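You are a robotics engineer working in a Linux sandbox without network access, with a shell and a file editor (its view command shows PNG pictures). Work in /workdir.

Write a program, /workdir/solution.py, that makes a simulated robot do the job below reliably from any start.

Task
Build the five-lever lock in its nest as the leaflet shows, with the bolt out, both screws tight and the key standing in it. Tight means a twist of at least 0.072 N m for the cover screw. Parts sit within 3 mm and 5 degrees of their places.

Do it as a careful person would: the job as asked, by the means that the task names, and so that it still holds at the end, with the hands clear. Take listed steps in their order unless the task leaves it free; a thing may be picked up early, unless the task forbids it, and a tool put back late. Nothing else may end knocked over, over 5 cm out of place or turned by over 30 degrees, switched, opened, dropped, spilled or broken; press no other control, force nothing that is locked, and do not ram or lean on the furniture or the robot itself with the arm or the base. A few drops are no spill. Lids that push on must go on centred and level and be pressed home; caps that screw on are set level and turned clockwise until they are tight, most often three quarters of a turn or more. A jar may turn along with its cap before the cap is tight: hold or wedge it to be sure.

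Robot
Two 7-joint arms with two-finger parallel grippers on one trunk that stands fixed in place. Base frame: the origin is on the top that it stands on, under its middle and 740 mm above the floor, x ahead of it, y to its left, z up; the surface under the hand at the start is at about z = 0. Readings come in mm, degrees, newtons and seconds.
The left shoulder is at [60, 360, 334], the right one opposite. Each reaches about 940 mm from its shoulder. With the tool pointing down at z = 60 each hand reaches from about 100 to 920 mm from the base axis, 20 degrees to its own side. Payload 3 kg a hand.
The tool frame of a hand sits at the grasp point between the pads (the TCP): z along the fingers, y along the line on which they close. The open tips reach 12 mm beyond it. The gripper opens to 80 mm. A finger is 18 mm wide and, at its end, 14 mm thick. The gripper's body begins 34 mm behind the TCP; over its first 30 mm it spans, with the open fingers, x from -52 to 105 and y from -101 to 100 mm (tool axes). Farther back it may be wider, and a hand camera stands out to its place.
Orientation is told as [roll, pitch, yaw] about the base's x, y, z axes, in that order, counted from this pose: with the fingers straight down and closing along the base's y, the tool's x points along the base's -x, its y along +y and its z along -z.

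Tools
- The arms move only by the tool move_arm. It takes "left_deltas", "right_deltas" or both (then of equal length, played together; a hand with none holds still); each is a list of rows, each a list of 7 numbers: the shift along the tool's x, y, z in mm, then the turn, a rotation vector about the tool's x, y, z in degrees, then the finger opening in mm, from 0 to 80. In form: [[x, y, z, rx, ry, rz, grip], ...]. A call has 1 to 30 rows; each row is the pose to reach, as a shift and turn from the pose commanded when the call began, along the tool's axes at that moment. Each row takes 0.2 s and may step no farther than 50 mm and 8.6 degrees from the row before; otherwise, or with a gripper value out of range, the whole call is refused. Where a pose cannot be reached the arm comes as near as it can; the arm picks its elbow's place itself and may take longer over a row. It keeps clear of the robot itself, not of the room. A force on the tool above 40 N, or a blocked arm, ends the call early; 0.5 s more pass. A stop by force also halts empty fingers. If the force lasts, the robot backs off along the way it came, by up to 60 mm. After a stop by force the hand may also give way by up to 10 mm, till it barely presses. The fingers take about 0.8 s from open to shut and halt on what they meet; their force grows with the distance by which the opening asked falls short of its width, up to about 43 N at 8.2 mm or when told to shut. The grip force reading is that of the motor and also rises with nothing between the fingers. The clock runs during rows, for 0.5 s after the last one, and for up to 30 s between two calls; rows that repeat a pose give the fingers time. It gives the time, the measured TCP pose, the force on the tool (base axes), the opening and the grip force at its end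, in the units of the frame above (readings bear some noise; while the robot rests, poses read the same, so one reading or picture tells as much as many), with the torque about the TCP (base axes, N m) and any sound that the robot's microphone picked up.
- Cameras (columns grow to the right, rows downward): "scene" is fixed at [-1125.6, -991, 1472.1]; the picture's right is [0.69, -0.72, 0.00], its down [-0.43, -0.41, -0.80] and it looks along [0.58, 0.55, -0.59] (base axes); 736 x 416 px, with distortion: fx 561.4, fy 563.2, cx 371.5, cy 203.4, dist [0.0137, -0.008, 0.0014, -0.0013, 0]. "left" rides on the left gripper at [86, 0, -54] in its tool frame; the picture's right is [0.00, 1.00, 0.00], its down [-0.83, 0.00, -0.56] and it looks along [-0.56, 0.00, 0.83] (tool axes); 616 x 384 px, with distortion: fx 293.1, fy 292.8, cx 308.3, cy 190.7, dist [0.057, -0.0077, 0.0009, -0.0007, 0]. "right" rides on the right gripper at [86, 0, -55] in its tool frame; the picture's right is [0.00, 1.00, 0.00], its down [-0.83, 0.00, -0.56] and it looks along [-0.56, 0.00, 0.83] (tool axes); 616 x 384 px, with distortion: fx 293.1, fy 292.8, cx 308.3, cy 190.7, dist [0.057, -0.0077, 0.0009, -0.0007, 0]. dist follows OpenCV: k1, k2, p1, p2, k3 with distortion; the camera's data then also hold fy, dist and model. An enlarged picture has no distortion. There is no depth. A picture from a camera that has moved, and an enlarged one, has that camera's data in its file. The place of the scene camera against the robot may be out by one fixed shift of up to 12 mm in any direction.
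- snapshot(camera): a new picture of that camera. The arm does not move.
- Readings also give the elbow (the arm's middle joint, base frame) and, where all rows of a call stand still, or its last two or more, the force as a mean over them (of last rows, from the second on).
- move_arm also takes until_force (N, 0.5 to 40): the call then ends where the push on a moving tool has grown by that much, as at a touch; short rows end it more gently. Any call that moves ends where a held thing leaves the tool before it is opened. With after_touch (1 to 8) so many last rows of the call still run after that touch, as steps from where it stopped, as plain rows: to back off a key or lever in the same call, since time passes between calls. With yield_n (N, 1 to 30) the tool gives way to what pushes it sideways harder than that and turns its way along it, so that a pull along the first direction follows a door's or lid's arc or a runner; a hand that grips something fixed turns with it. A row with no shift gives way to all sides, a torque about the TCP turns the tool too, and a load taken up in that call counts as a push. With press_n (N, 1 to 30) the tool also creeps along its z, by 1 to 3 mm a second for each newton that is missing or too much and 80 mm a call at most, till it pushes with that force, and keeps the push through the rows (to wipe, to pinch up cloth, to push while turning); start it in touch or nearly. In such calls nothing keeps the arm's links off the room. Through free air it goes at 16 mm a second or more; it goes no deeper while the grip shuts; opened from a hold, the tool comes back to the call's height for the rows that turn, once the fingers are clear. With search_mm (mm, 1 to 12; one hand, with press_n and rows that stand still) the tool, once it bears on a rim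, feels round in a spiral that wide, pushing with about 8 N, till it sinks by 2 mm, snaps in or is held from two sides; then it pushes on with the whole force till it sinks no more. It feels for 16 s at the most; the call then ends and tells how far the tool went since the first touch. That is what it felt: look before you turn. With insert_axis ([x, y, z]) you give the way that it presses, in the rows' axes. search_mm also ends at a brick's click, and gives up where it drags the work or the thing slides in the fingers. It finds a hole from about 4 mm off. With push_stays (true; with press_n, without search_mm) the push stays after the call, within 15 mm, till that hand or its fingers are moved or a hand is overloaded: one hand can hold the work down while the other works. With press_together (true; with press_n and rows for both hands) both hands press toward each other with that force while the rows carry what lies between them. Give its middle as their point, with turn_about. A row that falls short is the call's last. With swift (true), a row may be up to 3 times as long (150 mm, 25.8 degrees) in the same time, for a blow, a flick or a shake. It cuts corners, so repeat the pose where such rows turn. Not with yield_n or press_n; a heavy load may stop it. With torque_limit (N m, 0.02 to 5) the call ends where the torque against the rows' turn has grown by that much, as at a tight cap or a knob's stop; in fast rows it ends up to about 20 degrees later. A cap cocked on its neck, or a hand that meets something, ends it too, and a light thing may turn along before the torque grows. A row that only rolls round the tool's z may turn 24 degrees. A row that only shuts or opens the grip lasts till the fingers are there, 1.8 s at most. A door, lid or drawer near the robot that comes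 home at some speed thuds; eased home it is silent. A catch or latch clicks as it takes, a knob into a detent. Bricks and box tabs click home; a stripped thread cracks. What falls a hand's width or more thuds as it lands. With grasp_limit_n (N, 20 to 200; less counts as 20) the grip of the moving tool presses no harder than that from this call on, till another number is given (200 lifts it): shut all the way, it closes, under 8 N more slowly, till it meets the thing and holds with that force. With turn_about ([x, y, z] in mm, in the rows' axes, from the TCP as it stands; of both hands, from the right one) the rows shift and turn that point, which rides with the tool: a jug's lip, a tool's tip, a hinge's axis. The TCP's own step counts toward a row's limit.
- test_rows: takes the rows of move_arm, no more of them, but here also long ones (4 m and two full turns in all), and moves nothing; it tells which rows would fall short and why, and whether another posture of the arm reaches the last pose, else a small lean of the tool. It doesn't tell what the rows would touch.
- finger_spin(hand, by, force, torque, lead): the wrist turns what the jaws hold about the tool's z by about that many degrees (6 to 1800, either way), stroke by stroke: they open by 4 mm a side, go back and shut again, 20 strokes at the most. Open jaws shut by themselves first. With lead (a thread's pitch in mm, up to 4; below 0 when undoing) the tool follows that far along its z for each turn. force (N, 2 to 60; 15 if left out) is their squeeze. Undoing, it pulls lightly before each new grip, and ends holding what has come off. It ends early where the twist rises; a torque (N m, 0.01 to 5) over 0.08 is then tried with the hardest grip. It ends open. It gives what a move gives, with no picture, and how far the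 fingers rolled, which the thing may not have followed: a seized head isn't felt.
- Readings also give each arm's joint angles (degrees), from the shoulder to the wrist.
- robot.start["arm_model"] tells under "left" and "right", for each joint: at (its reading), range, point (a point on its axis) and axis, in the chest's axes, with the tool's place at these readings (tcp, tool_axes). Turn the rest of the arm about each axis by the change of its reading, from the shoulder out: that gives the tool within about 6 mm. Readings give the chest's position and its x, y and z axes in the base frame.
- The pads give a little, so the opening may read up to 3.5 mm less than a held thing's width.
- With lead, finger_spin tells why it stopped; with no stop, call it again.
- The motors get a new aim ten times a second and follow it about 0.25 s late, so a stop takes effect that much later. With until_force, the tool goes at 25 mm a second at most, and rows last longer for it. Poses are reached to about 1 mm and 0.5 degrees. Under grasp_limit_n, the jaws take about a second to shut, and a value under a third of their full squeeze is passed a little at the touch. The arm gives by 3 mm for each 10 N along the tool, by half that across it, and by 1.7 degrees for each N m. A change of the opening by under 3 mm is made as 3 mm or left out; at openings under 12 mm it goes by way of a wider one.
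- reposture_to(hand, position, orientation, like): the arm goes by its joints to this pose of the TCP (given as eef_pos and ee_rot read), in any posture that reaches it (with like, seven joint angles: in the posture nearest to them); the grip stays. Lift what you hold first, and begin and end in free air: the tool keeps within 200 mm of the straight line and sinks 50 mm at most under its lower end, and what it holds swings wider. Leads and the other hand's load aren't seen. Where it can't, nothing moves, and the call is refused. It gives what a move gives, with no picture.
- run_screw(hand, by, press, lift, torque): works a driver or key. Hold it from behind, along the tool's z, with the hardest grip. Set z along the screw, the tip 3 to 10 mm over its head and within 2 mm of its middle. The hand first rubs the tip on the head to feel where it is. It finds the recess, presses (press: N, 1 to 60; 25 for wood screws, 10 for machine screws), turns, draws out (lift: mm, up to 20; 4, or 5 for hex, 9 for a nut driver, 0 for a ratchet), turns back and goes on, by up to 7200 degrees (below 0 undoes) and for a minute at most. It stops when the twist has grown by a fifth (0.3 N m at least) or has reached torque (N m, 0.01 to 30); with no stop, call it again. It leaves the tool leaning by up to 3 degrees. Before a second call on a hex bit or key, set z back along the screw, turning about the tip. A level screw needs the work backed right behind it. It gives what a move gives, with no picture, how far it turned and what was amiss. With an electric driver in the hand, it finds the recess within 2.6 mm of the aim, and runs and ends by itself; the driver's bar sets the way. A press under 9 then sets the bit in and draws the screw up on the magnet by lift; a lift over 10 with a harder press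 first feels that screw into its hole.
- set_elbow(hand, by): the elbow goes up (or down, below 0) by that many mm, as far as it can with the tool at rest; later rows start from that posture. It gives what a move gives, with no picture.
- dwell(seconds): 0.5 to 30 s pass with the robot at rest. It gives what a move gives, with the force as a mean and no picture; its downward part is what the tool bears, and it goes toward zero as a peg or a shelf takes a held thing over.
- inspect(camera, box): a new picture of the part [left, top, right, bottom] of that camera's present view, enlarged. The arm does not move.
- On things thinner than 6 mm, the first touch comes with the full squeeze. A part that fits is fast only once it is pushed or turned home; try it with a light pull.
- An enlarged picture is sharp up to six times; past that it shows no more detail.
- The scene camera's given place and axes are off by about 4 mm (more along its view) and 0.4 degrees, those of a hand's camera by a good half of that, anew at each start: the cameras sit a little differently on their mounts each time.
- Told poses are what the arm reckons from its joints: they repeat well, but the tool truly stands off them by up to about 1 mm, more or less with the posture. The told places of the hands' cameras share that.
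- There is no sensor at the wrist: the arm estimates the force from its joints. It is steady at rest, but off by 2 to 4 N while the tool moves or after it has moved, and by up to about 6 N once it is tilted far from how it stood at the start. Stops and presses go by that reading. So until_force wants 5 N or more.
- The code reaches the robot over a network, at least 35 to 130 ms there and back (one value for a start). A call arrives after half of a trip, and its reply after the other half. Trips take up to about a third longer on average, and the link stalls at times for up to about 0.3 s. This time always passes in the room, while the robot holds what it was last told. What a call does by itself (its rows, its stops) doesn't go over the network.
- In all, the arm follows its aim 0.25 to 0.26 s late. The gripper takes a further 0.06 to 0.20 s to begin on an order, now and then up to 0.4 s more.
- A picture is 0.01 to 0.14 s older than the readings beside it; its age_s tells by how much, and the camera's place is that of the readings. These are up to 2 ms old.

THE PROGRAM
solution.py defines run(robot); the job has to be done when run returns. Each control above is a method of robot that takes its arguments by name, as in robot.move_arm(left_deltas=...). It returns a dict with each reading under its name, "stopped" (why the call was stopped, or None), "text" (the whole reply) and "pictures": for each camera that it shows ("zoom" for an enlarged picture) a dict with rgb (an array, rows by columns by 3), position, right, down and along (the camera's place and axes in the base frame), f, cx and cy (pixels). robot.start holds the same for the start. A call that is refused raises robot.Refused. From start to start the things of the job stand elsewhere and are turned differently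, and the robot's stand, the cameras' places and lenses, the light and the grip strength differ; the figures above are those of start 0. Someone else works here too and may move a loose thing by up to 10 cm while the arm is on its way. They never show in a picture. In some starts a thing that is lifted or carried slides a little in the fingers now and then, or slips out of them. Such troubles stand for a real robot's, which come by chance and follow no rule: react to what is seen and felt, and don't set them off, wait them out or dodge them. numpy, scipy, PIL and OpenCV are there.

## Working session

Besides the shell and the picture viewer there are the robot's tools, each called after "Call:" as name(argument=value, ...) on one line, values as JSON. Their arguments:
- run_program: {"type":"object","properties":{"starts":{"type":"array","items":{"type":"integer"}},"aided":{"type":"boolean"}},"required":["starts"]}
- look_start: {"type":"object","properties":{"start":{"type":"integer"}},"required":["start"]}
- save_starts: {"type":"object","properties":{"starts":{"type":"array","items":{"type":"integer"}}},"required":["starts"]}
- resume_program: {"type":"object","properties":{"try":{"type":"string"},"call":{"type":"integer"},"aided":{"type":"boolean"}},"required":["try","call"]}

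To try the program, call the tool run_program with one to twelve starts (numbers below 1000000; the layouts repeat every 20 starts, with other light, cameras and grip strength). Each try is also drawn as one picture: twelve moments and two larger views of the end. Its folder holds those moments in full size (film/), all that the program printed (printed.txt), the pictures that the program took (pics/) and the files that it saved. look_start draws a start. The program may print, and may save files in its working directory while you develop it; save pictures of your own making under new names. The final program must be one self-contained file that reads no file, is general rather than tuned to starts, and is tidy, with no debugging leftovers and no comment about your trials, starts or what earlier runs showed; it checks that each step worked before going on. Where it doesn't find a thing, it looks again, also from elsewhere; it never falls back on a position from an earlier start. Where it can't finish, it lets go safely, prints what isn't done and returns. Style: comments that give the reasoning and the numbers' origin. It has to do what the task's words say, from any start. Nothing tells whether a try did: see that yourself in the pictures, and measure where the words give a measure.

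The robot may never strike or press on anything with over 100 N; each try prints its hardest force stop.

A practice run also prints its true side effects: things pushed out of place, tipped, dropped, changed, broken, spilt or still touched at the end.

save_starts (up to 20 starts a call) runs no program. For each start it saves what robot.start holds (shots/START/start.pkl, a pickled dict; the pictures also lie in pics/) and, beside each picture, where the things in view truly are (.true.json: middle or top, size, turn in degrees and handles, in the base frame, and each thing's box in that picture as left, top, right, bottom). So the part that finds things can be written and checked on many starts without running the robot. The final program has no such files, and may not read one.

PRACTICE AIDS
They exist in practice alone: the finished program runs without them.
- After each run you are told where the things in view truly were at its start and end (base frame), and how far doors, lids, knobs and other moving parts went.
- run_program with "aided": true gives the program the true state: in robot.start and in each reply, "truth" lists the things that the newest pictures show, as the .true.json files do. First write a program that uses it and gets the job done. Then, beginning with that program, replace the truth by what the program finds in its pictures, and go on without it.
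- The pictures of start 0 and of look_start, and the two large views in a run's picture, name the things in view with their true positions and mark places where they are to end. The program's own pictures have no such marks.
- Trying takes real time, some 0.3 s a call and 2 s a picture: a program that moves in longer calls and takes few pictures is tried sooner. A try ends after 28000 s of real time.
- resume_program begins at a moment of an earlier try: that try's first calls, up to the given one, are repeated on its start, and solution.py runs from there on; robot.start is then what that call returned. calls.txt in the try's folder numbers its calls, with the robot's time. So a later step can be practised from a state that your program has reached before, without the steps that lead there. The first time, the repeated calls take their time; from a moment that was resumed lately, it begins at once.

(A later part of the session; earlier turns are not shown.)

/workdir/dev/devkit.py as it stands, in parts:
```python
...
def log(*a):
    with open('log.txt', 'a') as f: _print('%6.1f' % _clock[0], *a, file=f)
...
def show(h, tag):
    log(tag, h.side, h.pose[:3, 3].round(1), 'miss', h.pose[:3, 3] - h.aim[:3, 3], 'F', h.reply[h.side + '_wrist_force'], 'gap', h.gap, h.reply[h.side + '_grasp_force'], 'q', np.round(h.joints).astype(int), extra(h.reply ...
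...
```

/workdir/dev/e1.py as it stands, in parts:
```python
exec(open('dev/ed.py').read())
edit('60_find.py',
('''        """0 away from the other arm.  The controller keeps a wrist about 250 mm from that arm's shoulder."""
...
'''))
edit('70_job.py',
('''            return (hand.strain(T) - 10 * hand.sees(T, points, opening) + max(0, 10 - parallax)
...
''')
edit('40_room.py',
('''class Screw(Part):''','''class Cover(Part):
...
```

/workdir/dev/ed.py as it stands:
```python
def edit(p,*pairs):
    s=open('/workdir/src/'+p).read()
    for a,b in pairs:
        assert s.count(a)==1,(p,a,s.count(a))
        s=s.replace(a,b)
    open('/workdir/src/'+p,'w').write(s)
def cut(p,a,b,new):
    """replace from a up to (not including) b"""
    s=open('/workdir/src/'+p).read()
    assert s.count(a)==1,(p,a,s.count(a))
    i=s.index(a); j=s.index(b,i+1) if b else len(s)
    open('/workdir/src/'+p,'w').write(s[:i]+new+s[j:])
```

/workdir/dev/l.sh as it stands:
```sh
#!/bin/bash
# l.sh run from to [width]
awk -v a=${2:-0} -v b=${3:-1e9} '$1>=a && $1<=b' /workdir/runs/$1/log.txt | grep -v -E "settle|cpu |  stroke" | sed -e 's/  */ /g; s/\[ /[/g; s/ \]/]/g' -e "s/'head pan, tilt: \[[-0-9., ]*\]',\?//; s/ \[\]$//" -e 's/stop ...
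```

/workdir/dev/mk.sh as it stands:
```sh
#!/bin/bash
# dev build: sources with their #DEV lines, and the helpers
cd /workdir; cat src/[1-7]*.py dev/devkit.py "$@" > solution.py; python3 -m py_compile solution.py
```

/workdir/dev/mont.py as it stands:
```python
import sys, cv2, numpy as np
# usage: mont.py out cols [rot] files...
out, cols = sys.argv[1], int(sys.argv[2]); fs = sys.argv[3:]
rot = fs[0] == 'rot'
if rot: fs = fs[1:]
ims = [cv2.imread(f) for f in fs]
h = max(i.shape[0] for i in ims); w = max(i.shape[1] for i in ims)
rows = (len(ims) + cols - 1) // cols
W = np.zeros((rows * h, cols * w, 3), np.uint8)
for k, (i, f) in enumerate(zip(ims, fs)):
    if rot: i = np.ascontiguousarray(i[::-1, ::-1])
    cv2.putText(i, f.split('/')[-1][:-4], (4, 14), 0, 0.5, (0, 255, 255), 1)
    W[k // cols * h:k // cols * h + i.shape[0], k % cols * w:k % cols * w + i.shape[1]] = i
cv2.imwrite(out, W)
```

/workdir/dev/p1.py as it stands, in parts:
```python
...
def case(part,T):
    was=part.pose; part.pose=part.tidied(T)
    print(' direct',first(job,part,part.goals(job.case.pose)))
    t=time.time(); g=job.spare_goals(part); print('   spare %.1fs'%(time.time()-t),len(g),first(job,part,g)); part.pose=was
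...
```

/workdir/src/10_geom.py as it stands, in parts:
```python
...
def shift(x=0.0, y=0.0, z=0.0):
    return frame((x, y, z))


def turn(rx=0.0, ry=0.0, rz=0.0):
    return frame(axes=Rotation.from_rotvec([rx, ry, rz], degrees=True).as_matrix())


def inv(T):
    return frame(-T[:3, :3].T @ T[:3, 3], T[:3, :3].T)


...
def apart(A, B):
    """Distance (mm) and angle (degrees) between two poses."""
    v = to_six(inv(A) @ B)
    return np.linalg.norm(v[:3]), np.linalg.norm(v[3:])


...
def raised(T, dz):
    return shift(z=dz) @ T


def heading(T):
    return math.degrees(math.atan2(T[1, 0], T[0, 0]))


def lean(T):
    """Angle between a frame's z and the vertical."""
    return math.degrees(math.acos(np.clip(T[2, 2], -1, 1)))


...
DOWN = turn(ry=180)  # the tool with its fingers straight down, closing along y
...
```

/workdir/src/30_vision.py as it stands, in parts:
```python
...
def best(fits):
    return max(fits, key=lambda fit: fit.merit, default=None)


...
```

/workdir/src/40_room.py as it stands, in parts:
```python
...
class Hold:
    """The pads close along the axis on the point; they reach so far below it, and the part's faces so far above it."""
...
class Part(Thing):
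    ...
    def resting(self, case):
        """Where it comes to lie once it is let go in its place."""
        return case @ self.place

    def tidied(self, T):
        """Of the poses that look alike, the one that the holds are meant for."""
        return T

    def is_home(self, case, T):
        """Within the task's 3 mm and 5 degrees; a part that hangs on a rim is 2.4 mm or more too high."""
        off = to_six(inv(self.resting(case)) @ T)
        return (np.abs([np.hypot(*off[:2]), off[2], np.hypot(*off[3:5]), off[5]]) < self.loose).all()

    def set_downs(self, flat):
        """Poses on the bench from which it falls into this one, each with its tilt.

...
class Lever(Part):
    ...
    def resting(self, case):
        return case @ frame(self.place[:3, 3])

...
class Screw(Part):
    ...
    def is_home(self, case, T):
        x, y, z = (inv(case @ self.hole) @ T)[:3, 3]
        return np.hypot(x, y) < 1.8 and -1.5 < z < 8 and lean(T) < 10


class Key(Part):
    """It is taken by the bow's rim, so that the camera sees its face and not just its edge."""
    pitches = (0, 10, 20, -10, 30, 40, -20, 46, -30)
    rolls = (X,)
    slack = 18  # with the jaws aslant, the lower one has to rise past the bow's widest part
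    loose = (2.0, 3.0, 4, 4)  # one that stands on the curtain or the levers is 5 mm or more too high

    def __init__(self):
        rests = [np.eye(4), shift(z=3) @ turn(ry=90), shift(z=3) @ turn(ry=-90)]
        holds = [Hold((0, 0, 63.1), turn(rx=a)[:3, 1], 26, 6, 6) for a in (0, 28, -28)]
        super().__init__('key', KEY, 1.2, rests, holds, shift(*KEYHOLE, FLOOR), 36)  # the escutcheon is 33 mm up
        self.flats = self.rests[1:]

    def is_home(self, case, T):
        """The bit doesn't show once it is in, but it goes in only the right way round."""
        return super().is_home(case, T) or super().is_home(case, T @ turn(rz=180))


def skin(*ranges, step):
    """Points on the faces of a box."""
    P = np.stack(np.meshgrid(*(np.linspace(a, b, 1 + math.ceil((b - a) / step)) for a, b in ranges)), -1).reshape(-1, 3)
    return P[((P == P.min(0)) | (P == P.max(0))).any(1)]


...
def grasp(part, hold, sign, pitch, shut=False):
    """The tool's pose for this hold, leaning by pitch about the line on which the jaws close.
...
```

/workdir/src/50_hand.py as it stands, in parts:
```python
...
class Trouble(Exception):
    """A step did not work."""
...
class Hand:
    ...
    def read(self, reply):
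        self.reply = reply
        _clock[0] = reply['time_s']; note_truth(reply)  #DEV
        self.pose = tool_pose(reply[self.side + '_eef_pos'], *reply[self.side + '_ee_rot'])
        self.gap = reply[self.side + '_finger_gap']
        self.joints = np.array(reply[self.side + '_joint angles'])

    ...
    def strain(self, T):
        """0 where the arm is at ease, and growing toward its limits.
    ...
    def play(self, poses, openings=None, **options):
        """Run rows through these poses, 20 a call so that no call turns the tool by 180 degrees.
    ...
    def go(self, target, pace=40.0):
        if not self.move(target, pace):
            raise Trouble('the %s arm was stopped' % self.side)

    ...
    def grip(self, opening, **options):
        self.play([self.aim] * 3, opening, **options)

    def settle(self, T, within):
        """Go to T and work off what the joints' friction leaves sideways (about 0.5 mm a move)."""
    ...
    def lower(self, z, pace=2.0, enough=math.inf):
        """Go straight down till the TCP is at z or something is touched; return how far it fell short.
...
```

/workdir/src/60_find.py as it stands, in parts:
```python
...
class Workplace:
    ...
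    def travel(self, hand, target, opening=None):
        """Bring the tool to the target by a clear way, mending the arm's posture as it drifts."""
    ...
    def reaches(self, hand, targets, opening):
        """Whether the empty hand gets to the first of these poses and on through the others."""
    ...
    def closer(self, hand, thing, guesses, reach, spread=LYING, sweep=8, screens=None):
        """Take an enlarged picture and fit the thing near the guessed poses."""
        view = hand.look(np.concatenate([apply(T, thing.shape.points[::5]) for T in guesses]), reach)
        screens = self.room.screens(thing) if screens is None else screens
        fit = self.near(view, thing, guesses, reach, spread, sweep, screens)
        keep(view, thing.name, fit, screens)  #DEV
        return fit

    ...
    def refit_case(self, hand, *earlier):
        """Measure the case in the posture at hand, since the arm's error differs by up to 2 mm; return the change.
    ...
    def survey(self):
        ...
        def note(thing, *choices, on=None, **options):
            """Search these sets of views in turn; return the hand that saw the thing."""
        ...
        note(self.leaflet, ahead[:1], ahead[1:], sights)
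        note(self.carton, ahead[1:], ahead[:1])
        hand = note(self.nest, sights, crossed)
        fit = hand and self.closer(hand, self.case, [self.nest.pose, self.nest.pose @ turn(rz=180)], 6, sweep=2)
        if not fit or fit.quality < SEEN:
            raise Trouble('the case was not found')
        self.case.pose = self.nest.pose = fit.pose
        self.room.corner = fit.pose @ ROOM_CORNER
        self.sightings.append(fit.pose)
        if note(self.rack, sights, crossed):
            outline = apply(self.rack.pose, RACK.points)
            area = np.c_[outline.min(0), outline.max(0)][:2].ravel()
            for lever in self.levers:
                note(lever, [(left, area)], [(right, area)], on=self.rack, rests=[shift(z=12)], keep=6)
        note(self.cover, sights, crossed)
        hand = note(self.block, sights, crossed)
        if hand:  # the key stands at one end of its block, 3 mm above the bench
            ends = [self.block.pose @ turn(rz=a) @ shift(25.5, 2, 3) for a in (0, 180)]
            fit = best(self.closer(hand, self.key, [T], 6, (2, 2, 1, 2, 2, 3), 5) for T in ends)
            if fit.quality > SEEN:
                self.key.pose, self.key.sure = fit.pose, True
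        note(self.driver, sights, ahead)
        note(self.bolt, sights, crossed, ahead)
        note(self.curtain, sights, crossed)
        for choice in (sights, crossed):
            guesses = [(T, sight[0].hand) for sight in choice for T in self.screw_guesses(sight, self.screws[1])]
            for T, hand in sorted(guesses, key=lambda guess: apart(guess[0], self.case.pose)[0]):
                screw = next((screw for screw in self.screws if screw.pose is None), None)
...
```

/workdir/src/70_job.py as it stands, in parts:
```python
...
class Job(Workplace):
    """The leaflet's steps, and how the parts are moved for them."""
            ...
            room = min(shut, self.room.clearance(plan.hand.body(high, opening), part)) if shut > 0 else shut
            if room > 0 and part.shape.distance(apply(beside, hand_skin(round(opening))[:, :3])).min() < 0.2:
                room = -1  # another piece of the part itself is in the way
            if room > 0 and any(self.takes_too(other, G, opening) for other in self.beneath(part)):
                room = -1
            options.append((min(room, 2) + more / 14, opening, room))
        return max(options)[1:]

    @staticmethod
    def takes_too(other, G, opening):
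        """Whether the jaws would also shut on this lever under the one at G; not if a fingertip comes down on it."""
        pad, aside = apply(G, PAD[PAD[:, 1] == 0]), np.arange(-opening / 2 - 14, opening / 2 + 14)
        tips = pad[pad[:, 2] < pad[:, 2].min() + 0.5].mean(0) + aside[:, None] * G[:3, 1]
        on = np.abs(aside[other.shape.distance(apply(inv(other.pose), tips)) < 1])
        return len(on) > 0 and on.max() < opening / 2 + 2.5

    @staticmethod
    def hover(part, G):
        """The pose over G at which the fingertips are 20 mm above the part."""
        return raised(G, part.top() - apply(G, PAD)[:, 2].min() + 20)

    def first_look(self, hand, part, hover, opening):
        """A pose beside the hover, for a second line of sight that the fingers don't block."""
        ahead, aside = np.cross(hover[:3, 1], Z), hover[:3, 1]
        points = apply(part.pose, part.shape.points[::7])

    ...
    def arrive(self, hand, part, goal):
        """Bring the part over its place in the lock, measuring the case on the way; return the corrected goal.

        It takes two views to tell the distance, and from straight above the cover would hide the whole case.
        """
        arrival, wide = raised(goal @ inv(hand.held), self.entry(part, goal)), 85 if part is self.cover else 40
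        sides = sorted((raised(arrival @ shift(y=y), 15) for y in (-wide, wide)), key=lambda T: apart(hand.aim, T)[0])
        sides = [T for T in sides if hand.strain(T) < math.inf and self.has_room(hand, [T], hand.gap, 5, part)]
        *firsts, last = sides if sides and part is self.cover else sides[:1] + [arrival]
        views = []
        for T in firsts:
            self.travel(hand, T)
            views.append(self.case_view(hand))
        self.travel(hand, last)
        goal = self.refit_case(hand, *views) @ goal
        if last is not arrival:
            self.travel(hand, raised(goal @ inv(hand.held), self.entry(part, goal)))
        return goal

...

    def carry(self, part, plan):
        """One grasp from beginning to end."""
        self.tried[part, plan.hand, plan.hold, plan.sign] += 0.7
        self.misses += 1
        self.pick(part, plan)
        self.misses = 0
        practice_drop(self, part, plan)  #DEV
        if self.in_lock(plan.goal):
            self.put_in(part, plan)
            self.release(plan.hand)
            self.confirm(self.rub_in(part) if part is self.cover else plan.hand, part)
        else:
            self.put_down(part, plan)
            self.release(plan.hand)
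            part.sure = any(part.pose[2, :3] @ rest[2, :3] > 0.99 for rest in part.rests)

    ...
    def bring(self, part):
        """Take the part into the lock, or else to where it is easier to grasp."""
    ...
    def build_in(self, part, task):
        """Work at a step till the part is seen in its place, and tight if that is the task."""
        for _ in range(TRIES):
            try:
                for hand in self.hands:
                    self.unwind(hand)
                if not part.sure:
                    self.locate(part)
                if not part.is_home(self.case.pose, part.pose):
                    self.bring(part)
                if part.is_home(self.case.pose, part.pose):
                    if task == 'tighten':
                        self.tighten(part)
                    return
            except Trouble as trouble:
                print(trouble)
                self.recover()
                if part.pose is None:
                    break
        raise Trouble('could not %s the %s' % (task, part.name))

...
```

```bash
cd /workdir; python3 - <<'EOF'
exec(open('dev/ed.py').read())
cut('40_room.py','''    def is_home(self, case, T):
        """The bit doesn't show''','def skin(','''    def stands_in(self, socket, T):
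        x, y, z = (inv(socket) @ T)[:3, 3]
        return math.hypot(x, y) < 6 and abs(z) < 12 and lean(T) < 15

    def tidied(self, T):
        """The bit doesn't show once it is in a socket, but it goes in only one way round."""
        wrong = any(self.stands_in(socket, T) and abs(heading(inv(socket) @ T)) > 90 for socket in self.sockets)
        return T @ turn(rz=180) if wrong else T


''')
edit('40_room.py',
("    loose = (2.0, 3.0, 4, 4)  #","    loose = (2.0, 3.0, 4, 2.5)  #"),
("""        self.flats = self.rests[1:]
""","""        self.flats = self.rests[1:]
        self.sockets = []  # the poses in which it can stand: in its block and in the lock
        self.faces = Hold((0, 0, 63.1), X, 4, 8, 8)
"""),
("    def stands_in(self, socket, T):","    @staticmethod\n    def stands_in(socket, T):"))
edit('60_find.py',
("""        self.sightings.append(fit.pose)
        if note(self.rack""","""        self.sightings.append(fit.pose)
        self.key.sockets.append(self.key.resting(fit.pose))
        if note(self.rack"""),
("""            fit = best(self.closer(hand, self.key, [T], 6, (2, 2, 1, 2, 2, 3), 5) for T in ends)
""","""            self.key.sockets += ends
            fit = best(self.closer(hand, self.key, [T], 6, (2, 2, 1, 2, 2, 3), 5) for T in ends)
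"""))
edit('70_job.py',
("""        sides = sorted((raised(arrival @ shift(y=y), 15) for y in (-wide, wide)), key=lambda T: apart(hand.aim, T)[0])
""","""        sides = [raised(arrival @ shift(y=y), 15) for y in (-wide, wide)]
        sides.sort(key=lambda T: hand.strain(T) + apart(hand.aim, T)[0] / 100)
"""),
('''    def carry(self, part, plan):
''','''    def square_up(self, key):
        """Pinch the faces of the key's bow, which turns it straight; its keyhole leaves it over 5 degrees of play."""
        key.pose, key.sure = key.resting(self.case.pose), False
        poses = [grasp(key, key.faces, sign, pitch) for pitch in (10, -10, 30, -30) for sign in (1, -1)]
        for hand, G in sorted(itertools.product(self.hands, poses), key=lambda option: option[0].strain(option[1])):
            if self.reaches(hand, [self.hover(key, G), G], 24):
                log('  square up', hand.side, heading(G @ DOWN), lean(G @ DOWN))  #DEV
                self.travel(hand, self.hover(key, G), 24)
                G = self.refit_case(hand) @ G
                hand.settle(self.hover(key, G), 0.5)
                if hand.lower(G[2, 3], 3, 2) > 2:
                    raise Trouble('the fingers met something above the key')
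                hand.grip(0, grasp_limit_n=20)
                show(hand, '  pinched')  #DEV
                hand.grip(24)
                hand.go(self.hover(key, G), 10)
                return
        raise Trouble('no hand can turn the key straight')

    def carry(self, part, plan):
'''),
("""                if not part.is_home(self.case.pose, part.pose):
                    self.bring(part)
""","""                if part is self.key and part.is_askew(self.case.pose):
                    self.square_up(part)
                    continue
                if not part.is_home(self.case.pose, part.pose):
                    self.bring(part)
"""))
edit('40_room.py',
('''    @staticmethod
    def stands_in(socket, T):
        x, y, z = (inv(socket) @ T)[:3, 3]
        return math.hypot(x, y) < 6 and abs(z) < 12 and lean(T) < 15

    def tidied(self, T):
        """The bit doesn't show once it is in a socket, but it goes in only one way round."""
        wrong = any(self.stands_in(socket, T) and abs(heading(inv(socket) @ T)) > 90 for socket in self.sockets)
        return T @ turn(rz=180) if wrong else T
''','''    def tidied(self, T):
        """The bit doesn't show once it is in a socket, but it goes in only one way round."""
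        turned = T @ turn(rz=180)
        offsets = (apart(socket, turned) for socket in self.sockets)
        return turned if any(distance < 10 and angle < 30 for distance, angle in offsets) else T

    def is_askew(self, case):
        """Whether it stands in the lock, and is only turned too far."""
        straight = self.pose @ turn(rz=-heading(inv(self.resting(case)) @ self.pose))
        return self.is_home(case, straight) and not self.is_home(case, self.pose)
'''))
EOF
cat dev/devkit.py | sed -n 36,130p | cut -c1-200; grep -n "key" runs/067_start236/log.txt | grep "=====" ; grep -n -E "^ *[0-9]+" runs/067_start236/calls.txt | awk '$0 ~ / 141[0-9]\.| 142[0-9]\./' | cut -c1-100
```

```text
    return [l[:160] for l in r['text'].split('\n') if not l.startswith(('left_', 'right_', 'chest', 'time_s', 'left joints', 'right joints', 'hardest press', 'stops so far'))]
def show(h, tag):
    log(tag, h.side, h.pose[:3, 3].round(1), 'miss', h.pose[:3, 3] - h.aim[:3, 3], 'F', h.reply[h.side + '_wrist_force'], 'gap', h.gap, h.reply[h.side + '_grasp_force'], 'q', np.round(h.joints).astype
def checkpoint(job, name):
    log('cpu %.0f' % time.process_time())

ONLY, DROPS, AREA, TIGHTEN = None, {}, (95, 115), True
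def skipped(part): return ONLY is not None and not any(w in part.name for w in ONLY)
_drops = collections.Counter(); _rng = [None]
def practice(job, part, task):
    if task == 'tighten' and not TIGHTEN:
        job.todo.pop(0); return True
def practice_drop(job, part, plan):
    """practice only: let the part fall somewhere round the lock"""
    n = next((n for w, n in DROPS.items() if w in part.name), 0)
    hand = plan.hand
    if _drops[part.name] >= n or not job.in_lock(plan.goal): return
    if _rng[0] is None: _rng[0] = np.random.default_rng(int(abs(hand.mount[0, 3]) * 1e4))
    rng = _rng[0]
    for _ in range(30):
        T = between(hand.aim, plan.goal @ inv(hand.held), rng.uniform(0.4, 1))
        place = job.case.pose[:3, 3] + rng.uniform(-1, 1, 3) * (*AREA, 0)
        T = shift(*(place - apply(T @ hand.held, part.shape.ball[0]))) @ T
        while job.room.clearance(hand.body(T, hand.gap), part) < 10 or job.room.clearance(hand.body(shift(-15) @ T, hand.gap), part) < 10: T = raised(T, 3)
        T = raised(T, rng.uniform(0, 12))
        if hand.strain(T) < 1 and T[2, 3] < 160: break
    else: return
    _drops[part.name] += 1
    job.travel(hand, T)
    step = 10 * turn(rz=rng.uniform(0, 360))[:3, 0]
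    part.pose, part.sure, hand.part = hand.pose @ hand.held, False, None
    log('  PRACTICE DROP', part.name, to_six(inv(job.case.pose) @ part.pose))
    job.tried.clear()
    hand.play([T, shift(*step) @ T, shift(*2 * step) @ T], max(hand.gap + 7, 14))
    raise Trouble('practice drop of the %s' % part.name)

_truth = {}
def note_truth(reply):
    got = collections.defaultdict(list)
    for t in reply.get('truth') or []: got[t['name']].append(np.array(t['centre'], float))
    for k, v in got.items(): _truth[k] = (_clock[0], v)
def true_middles(part):
    word = {'bolt': 'deadbolt', 'cover': 'lock cover', 'key': 'lever key', 'curtain': 'keyhole curtain'}.get(part.name)
    word = word or ('cover screw' if 'screw' in part.name else part.name.replace(' ', '-dot '))
    t, v = _truth.get(word, (0, []))
    return v if _clock[0] - t < 1e-6 or t >= _last_drop[0] else []
_last_drop = [0]
def keep_round(sight, part, screens):
    name = keep_all(sight[0], 'round ' + part.name, [], screens)
    d = pickle.load(open(name + '.pkl', 'rb')); d.update(area=sight[1], truth=true_middles(part), last=part.pose); pickle.dump(d, open(name + '.pkl', 'wb'))
    log('  ', name, 'truth', *true_middles(part))
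def watch_finder():
    """practice only: compare the finder with the truth, and help it out"""
    locate = Workplace.locate
    def checked(self, part):
        _last_drop[0] = _clock[0]; t0 = time.process_time()
        try: locate(self, part)
        except Trouble: pass
        truth = true_middles(part)
        if not truth:
            log('  FINDER no truth')
            if part.pose is None: raise Trouble('not found')
            return
        off = 999 if part.pose is None else min(np.linalg.norm(part.middle() - c) for c in truth)
        log('  FINDER', 'ok' if off < 8 else 'FAILED', part.name, '%.1f' % off, 'truth', *truth, 'cpu %.0f' % (time.process_time() - t0))
        if off >= 8:
            c = min(truth, key=lambda c: np.linalg.norm(c - self.case.middle()))
            part.pose = None
            if not self.look_round(part, c, (16,), 110): raise Trouble('not found even with help')
    Workplace.locate = checked
def go_on_after_failures():
    build_in = Job.build_in
    def lenient(self, part, task):
        try: build_in(self, part, task)
        except Trouble as t:
            print('GAVE UP', t)
            if part.pose is None: part.pose = shift(900)
    Job.build_in = lenient
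302: 860.4 ===== put in key t 860.4
796:796 1410.8 s move_arm
797:797 1415.4 s move_arm
798:798 1416.5 s move_arm
799:799 1418.1 s move_arm
800:800 1419.9 s move_arm
801:801 1420.0 s inspect
802:802 1420.4 s test_rows
803:803 1423.3 s move_arm
804:804 1425.2 s reposture_to
805:805 1427.5 s move_arm
806:806 1428.8 s move_arm
807:807 1428.9 s inspect
808:808 1429.4 s inspect
```

```bash
cd /workdir; cat > dev/d7.py <<'EOF'
ONLY=['curtain','cover','key']
Key.goals=lambda self,case:[(case @ self.place @ turn(rz=5 if case[1,3]>0 else -5),0)]
_put_in=Job.put_in; _once=[]
def _p(self,part,plan):
    if part is self.key and not _once:
        _once.append(1); raise Trouble('practice: back to the block')
    return _put_in(self,part,plan)
Job.put_in=_p
EOF
dev/mk.sh dev/d7.py
```

```text
(no output)
```

Call:
run_program(starts=[205,202,209])

```text
start 205: the program ran to its end; ended at 278 s after 201 calls; force stops 0; side effects: none; picture: runs/068_start205/film.png
truly, at the start (base frame, mm): deadbolt middle [127.0, -65.0, 9.0], turned -125.0 degrees; red-dot lever middle [310.0, 198.0, 13.0], turned 2.0 degrees; green-dot lever middle [310.0, 368.0, 13.0], turned -3.0 degrees; white-dot lever middle [310.0, 141.0, 13.0], turned 1.0 degrees; blue-dot lever middle [310.0, 313.0, 13.0], turned -1.0 degrees; black-dot lever middle [310.0, 254.0, 13.0], turned 3.0 degrees; keyhole curtain middle [167.0, 40.0, 9.0], turned -86.0 degrees; lock cover middle [157.0, -224.0, 7.0], turned 116.0 degrees; lever key middle [266.0, -373.0, 41.0], turned -90.0 degrees; cover screw middle [410.0, -22.0, 4.0], turned -56.0 degrees; leaflet middle [594.0, 219.0, 133.0], turned -87.0 degrees; yellow screwdriver middle [558.0, -124.0, 15.0], turned -102.0 degrees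; stock carton middle [650.0, -440.0, 45.0], turned -95.0 degrees; lock case middle [303.0, -2.0, 20.0], turned -90.0 degrees
truly, at the end (base frame, mm): deadbolt middle [127.0, -65.0, 9.0], turned -125.0 degrees; red-dot lever middle [310.0, 198.0, 13.0], turned 2.0 degrees; green-dot lever middle [310.0, 368.0, 13.0], turned -3.0 degrees; white-dot lever middle [310.0, 141.0, 13.0], turned 1.0 degrees; blue-dot lever middle [310.0, 313.0, 13.0], turned -1.0 degrees; black-dot lever middle [310.0, 254.0, 13.0], turned 3.0 degrees; lock cover middle [304.0, -2.0, 37.0], turned -90.0 degrees; lever key middle [284.0, -3.0, 49.0], turned -89.0 degrees; lock case middle [303.0, -2.0, 20.0], turned -90.0 degrees; yellow screwdriver middle [558.0, -124.0, 15.0], turned -102.0 degrees; leaflet middle [594.0, 219.0, 133.0], turned -87.0 degrees; white box inner wall middle [353.0, -866.0, 2.0], turned to -0.0 degrees (shut 90.0, open 0.0); white box wall top middle [353.0, -895.0, 2.0], turned to -0.0 degrees (shut 90.0, open 0.0); brass padlock middle [303.0, -718.0, 9.0], turned -82.0 degrees; white box front wall middle [353.0, -925.0, 2.0], turned to -0.0 degrees (shut 90.0, open 0.0); key packet middle [413.0, -725.0, 9.0], turned -96.0 degrees
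truly, parts that move: white box inner wall turns from 90 (shut) to 0 (open) degrees: -0 at the start, -0 to -0 on the way, -0 at the end; white box wall top turns from 90 (shut) to 0 (open) degrees: -0 at the start, -0 to -0 on the way, -0 at the end; white box front wall turns from 90 (shut) to 0 (open) degrees: -0 at the start, -0 to -0 on the way, -0 at the end
practice: back to the block
the key does not look seated
the bolt is not out
not done: check the bolt

start 202: the program ran to its end; ended at 322 s after 229 calls; force stops 0; side effects: none; picture: runs/068_start202/film.png
truly, at the start (base frame, mm): deadbolt middle [373.0, -437.0, 9.0], turned -35.0 degrees; red-dot lever middle [310.0, 248.0, 13.0], turned 2.0 degrees; green-dot lever middle [310.0, 417.0, 13.0], turned -3.0 degrees; white-dot lever middle [310.0, 191.0, 13.0], turned 1.0 degrees; blue-dot lever middle [310.0, 363.0, 13.0], turned -1.0 degrees; black-dot lever middle [310.0, 304.0, 13.0], turned 3.0 degrees; keyhole curtain middle [220.0, 99.0, 9.0], turned 173.0 degrees; lock cover middle [297.0, -149.0, 7.0], turned -42.0 degrees; lever key middle [266.0, -323.0, 41.0], turned -90.0 degrees; cover screw middle [274.0, -400.0, 4.0], turned 85.0 degrees; cover screw middle [379.0, -331.0, 4.0], turned 82.0 degrees; leaflet middle [581.0, 299.0, 133.0], turned -98.0 degrees; yellow screwdriver middle [483.0, -167.0, 15.0], turned -53.0 degrees; stock carton middle [650.0, -390.0, 45.0], turned -95.0 degrees; lock case middle [303.0, 48.0, 20.0], turned -90.0 degrees
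truly, at the end (base frame, mm): deadbolt middle [373.0, -437.0, 9.0], turned -35.0 degrees; red-dot lever middle [310.0, 248.0, 13.0], turned 2.0 degrees; green-dot lever middle [310.0, 417.0, 13.0], turned -3.0 degrees; white-dot lever middle [310.0, 191.0, 13.0], turned 1.0 degrees; blue-dot lever middle [310.0, 363.0, 13.0], turned -1.0 degrees; black-dot lever middle [310.0, 304.0, 13.0], turned 3.0 degrees; lock cover middle [304.0, 48.0, 37.0], turned -90.0 degrees; lever key middle [284.0, 47.0, 49.0], turned -90.0 degrees; cover screw middle [274.0, -400.0, 4.0], turned 85.0 degrees; cover screw middle [379.0, -331.0, 4.0], turned 82.0 degrees; lock case middle [303.0, 48.0, 20.0], turned -90.0 degrees; yellow screwdriver middle [483.0, -167.0, 15.0], turned -53.0 degrees; leaflet middle [581.0, 299.0, 133.0], turned -98.0 degrees; white box inner wall middle [353.0, -816.0, 2.0], turned to -0.0 degrees (shut 90.0, open 0.0); white box wall top middle [353.0, -845.0, 2.0], turned to -0.0 degrees (shut 90.0, open 0.0); white box front wall middle [353.0, -875.0, 2.0], turned to -0.0 degrees (shut 90.0, open 0.0)
truly, parts that move: white box inner wall turns from 90 (shut) to 0 (open) degrees: -0 at the start, -0 to -0 on the way, -0 at the end; white box wall top turns from 90 (shut) to 0 (open) degrees: -0 at the start, -0 to -0 on the way, -0 at the end; white box front wall turns from 90 (shut) to 0 (open) degrees: -0 at the start, -0 to -0 on the way, -0 at the end
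practice: back to the block
the key does not look seated
the bolt is not out
not done: check the bolt

start 209: the program ran to its end; ended at 839 s after 495 calls; force stops 0; side effects: none; picture: runs/068_start209/film.png
truly, at the start (base frame, mm): deadbolt middle [59.0, -202.0, 9.0], turned -178.0 degrees; red-dot lever middle [310.0, 348.0, 13.0], turned 2.0 degrees; green-dot lever middle [310.0, 517.0, 13.0], turned -3.0 degrees; white-dot lever middle [310.0, 291.0, 13.0], turned 1.0 degrees; blue-dot lever middle [310.0, 463.0, 13.0], turned -1.0 degrees; black-dot lever middle [310.0, 404.0, 13.0], turned 3.0 degrees; keyhole curtain middle [415.0, 72.0, 9.0], turned -64.0 degrees; lock cover middle [130.0, 31.0, 7.0], turned 139.0 degrees; lever key middle [266.0, -223.0, 41.0], turned -90.0 degrees; leaflet middle [581.0, 359.0, 133.0], turned -90.0 degrees; yellow screwdriver middle [515.0, 3.0, 15.0], turned -77.0 degrees; stock carton middle [650.0, -290.0, 45.0], turned -95.0 degrees; lock case middle [303.0, 148.0, 20.0], turned -90.0 degrees
truly, at the end (base frame, mm): deadbolt middle [59.0, -202.0, 9.0], turned -178.0 degrees; red-dot lever middle [310.0, 348.0, 13.0], turned 2.0 degrees; green-dot lever middle [310.0, 517.0, 13.0], turned -3.0 degrees; white-dot lever middle [310.0, 291.0, 13.0], turned 1.0 degrees; blue-dot lever middle [310.0, 463.0, 13.0], turned -1.0 degrees; black-dot lever middle [310.0, 404.0, 13.0], turned 3.0 degrees; lock cover middle [303.0, 147.0, 37.0], turned -90.0 degrees; lever key middle [284.0, 147.0, 49.0], turned -90.0 degrees; lock case middle [303.0, 148.0, 20.0], turned -90.0 degrees; yellow screwdriver middle [515.0, 3.0, 15.0], turned -77.0 degrees; leaflet middle [581.0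, 359.0, 133.0], turned -90.0 degrees; white box middle [353.0, -873.0, 2.0], turned -180.0 degrees; white box front wall middle [353.0, -775.0, 2.0], turned to -0.0 degrees (shut 90.0, open 0.0); white box wall top middle [353.0, -745.0, 2.0], turned to -0.0 degrees (shut 90.0, open 0.0); white box right side middle [240.0, -873.0, 2.0], turned to -0.0 degrees (shut 90.0, open 0.0); white box right front ear middle [240.0, -776.0, 2.0], turned to -0.0 degrees (shut 90.0, open 0.0)
truly, parts that move: white box front wall turns from 90 (shut) to 0 (open) degrees: -0 at the start, -0 to -0 on the way, -0 at the end; white box right side turns from 90 (shut) to 0 (open) degrees: -0 at the start, -0 to -0 on the way, -0 at the end; white box left side turns from 90 (shut) to 0 (open) degrees: -0 at the start, -0 to -0 on the way, -0 at the end; white box wall top turns from 90 (shut) to 0 (open) degrees: -0 at the start, -0 to -0 on the way, -0 at the end; white box right front ear turns from 90 (shut) to 0 (open) degrees: -0 at the start, -0 to -0 on the way, -0 at the end
the curtain slipped out of the fingers
the curtain is not where it was
the curtain is not where it was
the curtain needs another grasp
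the curtain is not where it was
the cover slipped out of the fingers
practice: back to the block
the key does not look seated
the key does not look seated
the bolt is not out
not done: check the bolt
```

```bash
cd /workdir; for s in 205 202 209; do awk '/put in key/{f=1} f' runs/068_start$s/log.txt | grep -E ">>|placed|square|pinched|key_stereo|key_held|bolt end" | sed -E "s/'head pan, tilt[^']*',?//; s/ +/ /g" | cut -c1-140; echo; done; awk '/put in curtain/{f=1} /put in cover/{f=0} f' runs/068_start209/log.txt | grep -v -E "settle|limber|test left|test right|uneasy|   ! |foretold|awkward" | sed -E "s/'head pan, tilt[^']*',?//; s/ +/ /g" | cut -c1-150 | head -70
```

```text
 145.9 022_key_stereo q 0.90 [ 266.35 -372.58 4.06 0.8 -1.24 -89.39] flat
 153.5 >> practice: back to the block
 180.9 025_key_stereo q 0.94 [ 268.59 -372.36 1.55 3.66 -1.88 -89.6 ] TILTED (flat 0.82)
 200.3 027_key_stereo q 0.94 [ 267.04 -372.61 4.41 2.85 -2.11 -89.61] TILTED (flat 0.82)
 217.4 030_key_held q 0.91 [284.68 -3.29 49.72 0.04 -1.16 -94.97] change [ 0.23 0. 0.04 0.45 -0.03 0.76] slid q 0.91 [0.21 0.01 0.63 0.63 0.
 227.3 placed key off [ 0.39 -0.16 -0.21 -0.08 0.11 -3.87]
 227.3 >> the key does not look seated
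 239.7 034_key_stereo q 0.91 [284.29 -4.04 11.06 0.1 -0.05 -93.61] flat
 239.7 square up left -179.6362596950635 10.00000000000005
 257.3 pinched left [285. -2.4 80. ] miss [-0.06 -0.9 -0.14] F [0.2, 0.7, 1.9] gap 3.8 20.5 q [ 26 13 27 150 -51 18 -78] []
 273.8 039_key_stereo q 0.90 [284.28 -3.53 10.32 0.15 0.04 -89.17] flat
 273.8 >> done: put in the key
 277.7 bolt end -0.14 0.22
 277.7 >> the bolt is not out
 277.7 >> not done: check the bolt

 182.5 025_key_stereo q 0.91 [ 266.02 -323.67 2.5 1.13 -1.17 -90.21] flat
 190.5 >> practice: back to the block
 217.7 028_key_stereo q 0.90 [ 266.97 -323.76 3.27 1.83 -2.02 -90.16] TILTED (flat 0.84)
 230.4 030_key_stereo q 0.95 [ 266.33 -323.91 3.3 1.08 -1.42 -90.46] flat
 252.2 033_key_held q 0.90 [285.78 46.1 49.98 1.33 -1.31 -85.83] change [ 0.32 0.09 -0.51 0.71 0.06 2.02] slid q 0.90 [ 0.32 0.09 -0.51 0.71
 265.6 placed key off [ 0.68 0.03 -0.54 0.08 0.2 5.26]
 265.6 >> the key does not look seated
 280.8 037_key_stereo q 0.94 [283.85 46.35 11. -0.03 -0.12 -84.17] flat
 280.8 square up left -179.98059111679305 9.999999999999975
 300.9 pinched left [283.9 47. 79.9] miss [0.29 0.43 0.52] F [-1.4, 3.3, 0.3] gap 4.1 21.8 q [ 32 8 17 158 -51 12 -82] []
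 317.9 042_key_stereo q 0.96 [283.89 46.37 10.3 0.02 -0.09 -89.59] flat
 317.9 >> done: put in the key
 321.2 bolt end -0.22 0.13
 321.2 >> the bolt is not out
 321.2 >> not done: check the bolt

 619.0 089_key_stereo q 0.95 [ 264.4 -223.97 4.05 -0.02 -0.02 -90.05] flat
 626.2 >> practice: back to the block
 642.7 092_key_stereo q 0.93 [ 267.35 -223.3 3.21 2.91 -2.72 -89.94] TILTED (flat 0.87)
 650.0 094_key_stereo q 0.96 [ 263.14 -223.83 2.23 0.1 0.07 -90.03] flat
 665.7 097_key_held q 0.80 [281.82 146.14 49.93 -0.24 -0.48 -84.4 ] change [-0.83 0.16 0.01 0.13 0.54 -0.53] slid q 0.78 [-0.88 0.08 0.36 -2
 688.4 100_key_held q 0.42 [283.36 144.12 50.08 -0.62 -0.79 -84.63] change [-0.15 -0.02 0. -0.14 0.65 -0.57] slid q 0.45 [-2.15 1.49 1.79 -3
 710.6 >> the key does not look seated
 721.7 104_key_stereo q 0.73 [305.19 87.01 35.67 -45.4 -70.12 -60.13] TILTED (flat 0.53)
 761.7 107_key_stereo q 0.76 [304.62 85.92 33.88 -46.59 -66.04 -57.39] TILTED (flat 0.43)
 776.1 110_key_held q 0.83 [283.61 145.1 50.56 -0.08 -0.61 -85.22] change [-0.99 -0.16 0.03 0.3 0.14 -0.43] slid q 0.84 [-1.04 -0.13 0.72 0.
 785.8 placed key off [-0.79 -0.88 0.05 -0.23 0.71 4.21]
 785.8 >> the key does not look seated
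 797.5 114_key_stereo q 0.94 [283.8 145.84 10.68 -0.1 -0.26 -87.34] flat
 812.8 square up left 0.04947935378763381 29.99999999999998
 825.7 pinched left [285.8 146.6 82. ] miss [ 1.29 -0.32 0.12] F [-1.6, 0.1, 2.2] gap 3.9 18.8 q [ 14 7 22 155 21 46 18] []
 835.3 119_key_stereo q 0.95 [282.9 146.45 10.77 -0.03 -0.13 -89.72] flat
 835.3 >> done: put in the key
 838.2 bolt end -0.09 0.26
 838.2 >> the bolt is not out
 838.2 >> not done: check the bolt

 9.9 ===== put in curtain t 9.9
 9.9 cpu 15
 9.9 plan curtain left hold (0, 0, 12.5) pitch 20 yaw 26 -> 0 lean 20 cost 0.5 room 7.7 5.2 
 37.8 008_curtain q 0.99 [416.47 72.38 -0.02 0.06 0.15 -64.37] 
 39.1 009_curtain_stereo q 0.92 [416.34 72.62 0.87 0.15 0.04 -64.29] flat
 44.9 grip short 0.5 off [ 0.11 0.28 -0.41] left [417.8 73.6 21.6] miss [-0.09 0.27 0.14] F [-1.1, -0.4, 1.3] gap 13.7 31.1 q [ 17 28 17 136 19 29 41]
 51.0 >> the curtain slipped out of the fingers
 56.1 010_round_curtain truth
 56.1 011_curtain q 0.96 [ 297.6 182.7 13.39 -41.72 -93.89 -109.71] 
 59.4 012_curtain_stereo q 0.00 [297.74 185.58 -2.13 1.16 126.75 126.75] flat
 59.4 look_round
 64.9 013_round_curtain truth
 64.9 014_curtain q 0.89 [ 307.96 189.89 15.31 -14.28 -110.63 2.08] 
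 71.0 015_curtain_stereo q 0.80 [290.43 191.65 8.7 -2.07 72.42 -13.55] TILTED (flat 0.38)
 71.0 look_round 1.48
 71.0 016_case q 0.91 [302.59 148.49 0.51 0.06 -0.03 -89.97] change [-0.33 0.19 -0.11 -0.17 -0.06 0. ]
 105.5 drag curtain right [array([18.19, 10.5 , 0. ])] from [304.53 181.2 33.38] yaw 30 lean 0 0 1.5
 127.0 017_round_curtain truth
 127.0 018_curtain q 0.96 [296.14 199.31 16.85 79.03 -54.62 45.31] 
 129.3 019_curtain_stereo q 0.76 [295.93 199.41 14.7 77.95 -56.53 47.33] TILTED (flat 0.68)
 129.3 look_round 1.46
 129.3 020_case q 0.92 [303.13 147.45 -0.09 0.08 0.01 -90.06] change [ 1.05 0.54 -0.59 -0.02 0.04 -0.09]
 129.3 drag curtain right [array([-27. , -46.77, 0. ])] from [302. 183.31 33.57] yaw 180 lean 0 0 1.5
 183.4 021_round_curtain truth
 183.4 022_curtain q 0.98 [295.77 199.63 16.9 73.57 -63. 54.09] 
 185.8 023_curtain_stereo q 0.79 [295.86 199.59 18.24 71.33 -66.24 57.12] TILTED (flat 0.68)
 185.8 look_round 1.53
 185.8 024_case q 0.93 [303.14 147.7 0.01 0.1 -0.01 -90.04] change [-0.25 0.01 0.1 0.03 -0. 0.02]
 185.8 drag curtain right [array([ 10.5 , -18.19, 0. ])] from [295.13 190.73 37.45] yaw 90 lean 0 0 1.5
 223.9 pressed right [295.2 190.7 38.1] miss [0. 0. 0.] F [-0.7, -0.3, 0.5] gap 0.0 24.7 q [ 81 37 -13 114 16 30 -34] ["stopped in row 8 (right hand):
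 227.1 slid right [304.4 173.5 38.1] miss [-1.3 0.99 1.5 ] F [-1.7, 2.3, 3.0] gap 0.0 24.3 q [ 79 36 -13 117 16 28 -35] []
 233.6 025_round_curtain truth
 233.6 026_curtain q 0.95 [297.7 182.23 11.25 62.65 -73.01 67.57] 
 236.8 027_curtain_stereo q 0.63 [297.73 182.44 18.13 56.41 -82.08 76.02] flat
 236.8 look_round 1.26
 236.8 028_case q 0.93 [303.05 147.6 -0.04 0.07 -0.02 -90.04] change [ 0.11 -0.09 -0.05 -0.01 -0.02 -0. ]
 236.8 plan curtain right hold (-1.3, -2.1, 12.5) pitch -20 yaw 84 -> 165 lean 48 cost 8.8 room 1.9 4.2 [306.62 -31.04 2.78 33.18 -8.89 176.69]
 256.2 029_curtain q 0.50 [296.64 183.15 16.87 58.47 -81.5 76.64] 
 256.2 >> the curtain is not where it was
 264.2 030_round_curtain truth
 264.2 031_curtain q 0.95 [297.7 182.91 11.93 65.93 -75.04 65.58] 
 266.5 032_curtain_stereo q 0.74 [297.58 182.76 16.83 65.76 -73.79 65.27] TILTED (flat 0.64)
 266.5 look_round 1.46
 266.5 033_case q 0.92 [303.12 147.54 -0.11 0.04 -0.02 -90.04] change [ 0.06 0.07 -0.07 -0.02 -0.02 -0. ]
 266.5 plan curtain right hold (0, -1.95, 12.5) pitch -20 yaw 84 -> -1 lean 50 cost 8.3 room 0.8 5.3 [313.47 -28.05 2.77 0. -22. 0. ]
 277.0 034_curtain q 0.50 [297.02 181.75 17.96 65.34 -75.13 65.17] 
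 277.0 >> the curtain is not where it was
 286.2 035_round_curtain truth
 286.2 036_curtain q 0.97 [297.87 182.83 17.11 76.81 -57.39 48.22] 
 288.5 037_curtain_stereo q 0.78 [297.82 182.71 20.53 72.53 -64.22 55.41] TILTED (flat 0.63)
 288.5 look_round 1.55
 288.5 038_case q 0.93 [303.28 147.51 -0.14 0.03 -0.01 -90.03] change [ 0.03 0.16 -0.04 -0.01 0.01 0.01]
 288.5 plan curtain right hold (0, -1.95, 12.5) pitch -30 yaw 85 -> 10 lean 51 cost 7.3 room 2.4 1.3 [311.76 -28.05 1.41 0. -11. 0. ]
 302.2 039_curtain q 0.53 [302.49 181.93 18.16 71.42 -63.3 54.46] 
 303.5 040_curtain_stereo q 0.52 [302.1 181.76 18.35 72.29 -61.77 54.02] TILTED (flat 0.40)
 303.5 >> the curtain needs another grasp
 307.1 drag curtain right [array([ -0., -36., 0.])] from [301.95 172.43 37.75] yaw 0 lean 0 0 1.5
 344.8 pressed right [303.2 172.5 38.4] miss [0. 0. 0.] F [-0.5, -0.2, 2.0] gap 0.0 24.3 q [ 70 35 -4 118 5 28 62] ["stopped in row 8 (right hand): th
 349.4 slid right [302.7 136.8 40.1] miss [0. 0. 0.] F [-1.0, 1.7, 8.0] gap 0.0 24.2 q [ 68 31 -4 125 5 24 61] []
 353.5 041_round_curtain truth
 353.5 042_curtain q 0.96 [304.42 169.37 13.96 40.22 -83.77 44.47] 
 357.0 043_curtain_stereo q 0.76 [304.55 169.33 18.9 31.69 -89.02 53.78] flat
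 357.0 look_round 1.52
 357.0 044_case q 0.94 [303.24 147.17 0.03 0.05 0.01 -90. ] change [ 0.34 -0.05 0.17 0. 0.02 0.03]
 357.0 plan curtain right hold (-1.3, -2.1, 12.5) pitch -20 yaw 54 -> -15 lean 48 cost 9.9 room 1.3 5.4 [313.38 -28.96 2.78 -5.69 -21.25 0. ]
 374.6 045_curtain q 0.57 [303.45 168.36 20.67 34.48 -87.4 51.62] 
 375.8 046_curtain_stereo q 0.54 [303.63 168.63 20.24 34.85 -87.56 50.69] TILTED (flat 0.46)
 383.1 grip short 0.3 off [-0.5 0.66 1.02] right [297.3 157. 26.9] miss [ 0.27 0.78 -0.11] F [-0.4, 0.6, 0.9] gap 18.7 31.4 q [ 74 35 -10 131 -17 -6 2
 391.7 047_curtain_held q 0.33 [313.59 -28.27 7.99 -5.11 -19.87 -0.48] change [-0.09 0.06 -0. -0.05 1.4 0.42] slid q 0.33 [-0.09 0.06 -0. -0.05 1.4 0.
 399.5 048_round_curtain truth
```

```bash
cd /workdir; dev/l.sh 068_start209 645 712 210 | grep -v -E "settle|limber|test left|test right|uneasy" | sed -E "s/ +/ /g"; python3 dev/mont.py dev/m2.png 3 runs/068_start209/{096*,097*,099*,100*,101*,102*}.jpg
```

```text
 648.7 093_key q 0.97 [267.16 -223.7 2.8 3.09 -2.8 -90.] 
 650.0 094_key_stereo q 0.96 [263.14 -223.83 2.23 0.1 0.07 -90.03] flat
 656.0 grip short -0.2 off [-0.31 0.33 -0.12] right [262.8 -221.5 74.2] miss [-0.33 0.32 -0.22] F [-0.2, 1.0, 0.0] gap 24.6 30.8 q [24 5 24 162 -36 52 -10]
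 665.7 096_case q 0.67 [303. 146.46 0. -0.02 0.05 -90.] change [1.25 0.76 -0.38 -0.01 -0.03 -0.19]
 665.7 097_key_held q 0.80 [281.82 146.14 49.93 -0.24 -0.48 -84.4] change [-0.83 0.16 0.01 0.13 0.54 -0.53]
 669.5 ! right [283.8 147.1 115.8] miss [-0.66 0.42 33.94] F [-1.0, 2.0, 0.8] gap 24.6 31.1 q [45 45 33 92 -33 91 -5] ["TOUCH row 4
 670.6 ! right [283.8 147.3 115.8] miss [0. 0.2 34.1] F [-1.0, 1.4, 0.7] gap 24.6 31.5 q [45 45 33 92 -33 91 -5] ["TOUCH row 3
 670.6 seat caught [-0.35 0.37 33.1]
 683.1 ! right [291.2 149.7 100.5] miss [7.4 2.4 -15.3] F [-0.7, 2.0, 0.4] gap 24.6 30.9 q [46 48 31 89 -33 92 -6] ['the right tool went since the first touch: [7.3, 2.4, -14.9]', 'stopped in row 3 (right hand)
 683.1 felt right [291.2 149.7 100.5] miss [0. 0. 0.] F [-0.7, 2.0, 0.4] gap 24.6 30.9 q [46 48 31 89 -33 92 -6] ['the right tool went since the first touch: [7.3, 2.4, -14.9]', 'stopped in row 3 (right hand): 
 683.1 seat off [7.05 2.77 17.8]
 688.4 099_case q 0.89 [303.19 146.36 0.2 -0.04 -0.07 -89.97] change [0.1 0.18 0.2 0.06 -0.09 0.03]
 688.4 100_key_held q 0.42 [283.36 144.12 50.08 -0.62 -0.79 -84.63] change [-0.15 -0.02 0. -0.14 0.65 -0.57]
 694.0 ! right [284.6 147.6 100.1] miss [0.34 0.9 17.79] F [-2.0, 0.7, 1.4] gap 24.6 30.8 q [46 46 31 92 -32 90 -5] ["TOUCH row 13
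 695.3 ! right [284.1 147.1 99.7] miss [-0.5 -0.5 17.85] F [-0.8, 1.7, 0.3] gap 24.6 31.3 q [46 46 31 92 -32 89 -5] ["TOUCH row 4
 695.3 seat caught [-0.16 0.4 16.85]
 707.7 ! right [282.7 146.3 59.5] miss [-1.4 -0.8 -40.2] F [-2.5, 2.5, 1.0] gap 24.6 30.4 q [50 52 28 88 -35 91 -3] ['the right tool went since the first touch: [-0.9, -2.3, -39.7]', 'stopped in row 3 (right ha
 707.7 felt right [282.7 146.3 59.5] miss [0. 0. 0.] F [-2.5, 2.5, 1.0] gap 24.6 30.4 q [50 52 28 88 -35 91 -3] ['the right tool went since the first touch: [-0.9, -2.3, -39.7]', 'stopped in row 3 (right hand):
 707.7 seat off [-1.56 -0.4 -23.35]
 710.6 101_key q 0.23 [283.06 145.51 11.37 -0.21 -0.78 -95.34] 
 710.6 >> the key does not look seated
```

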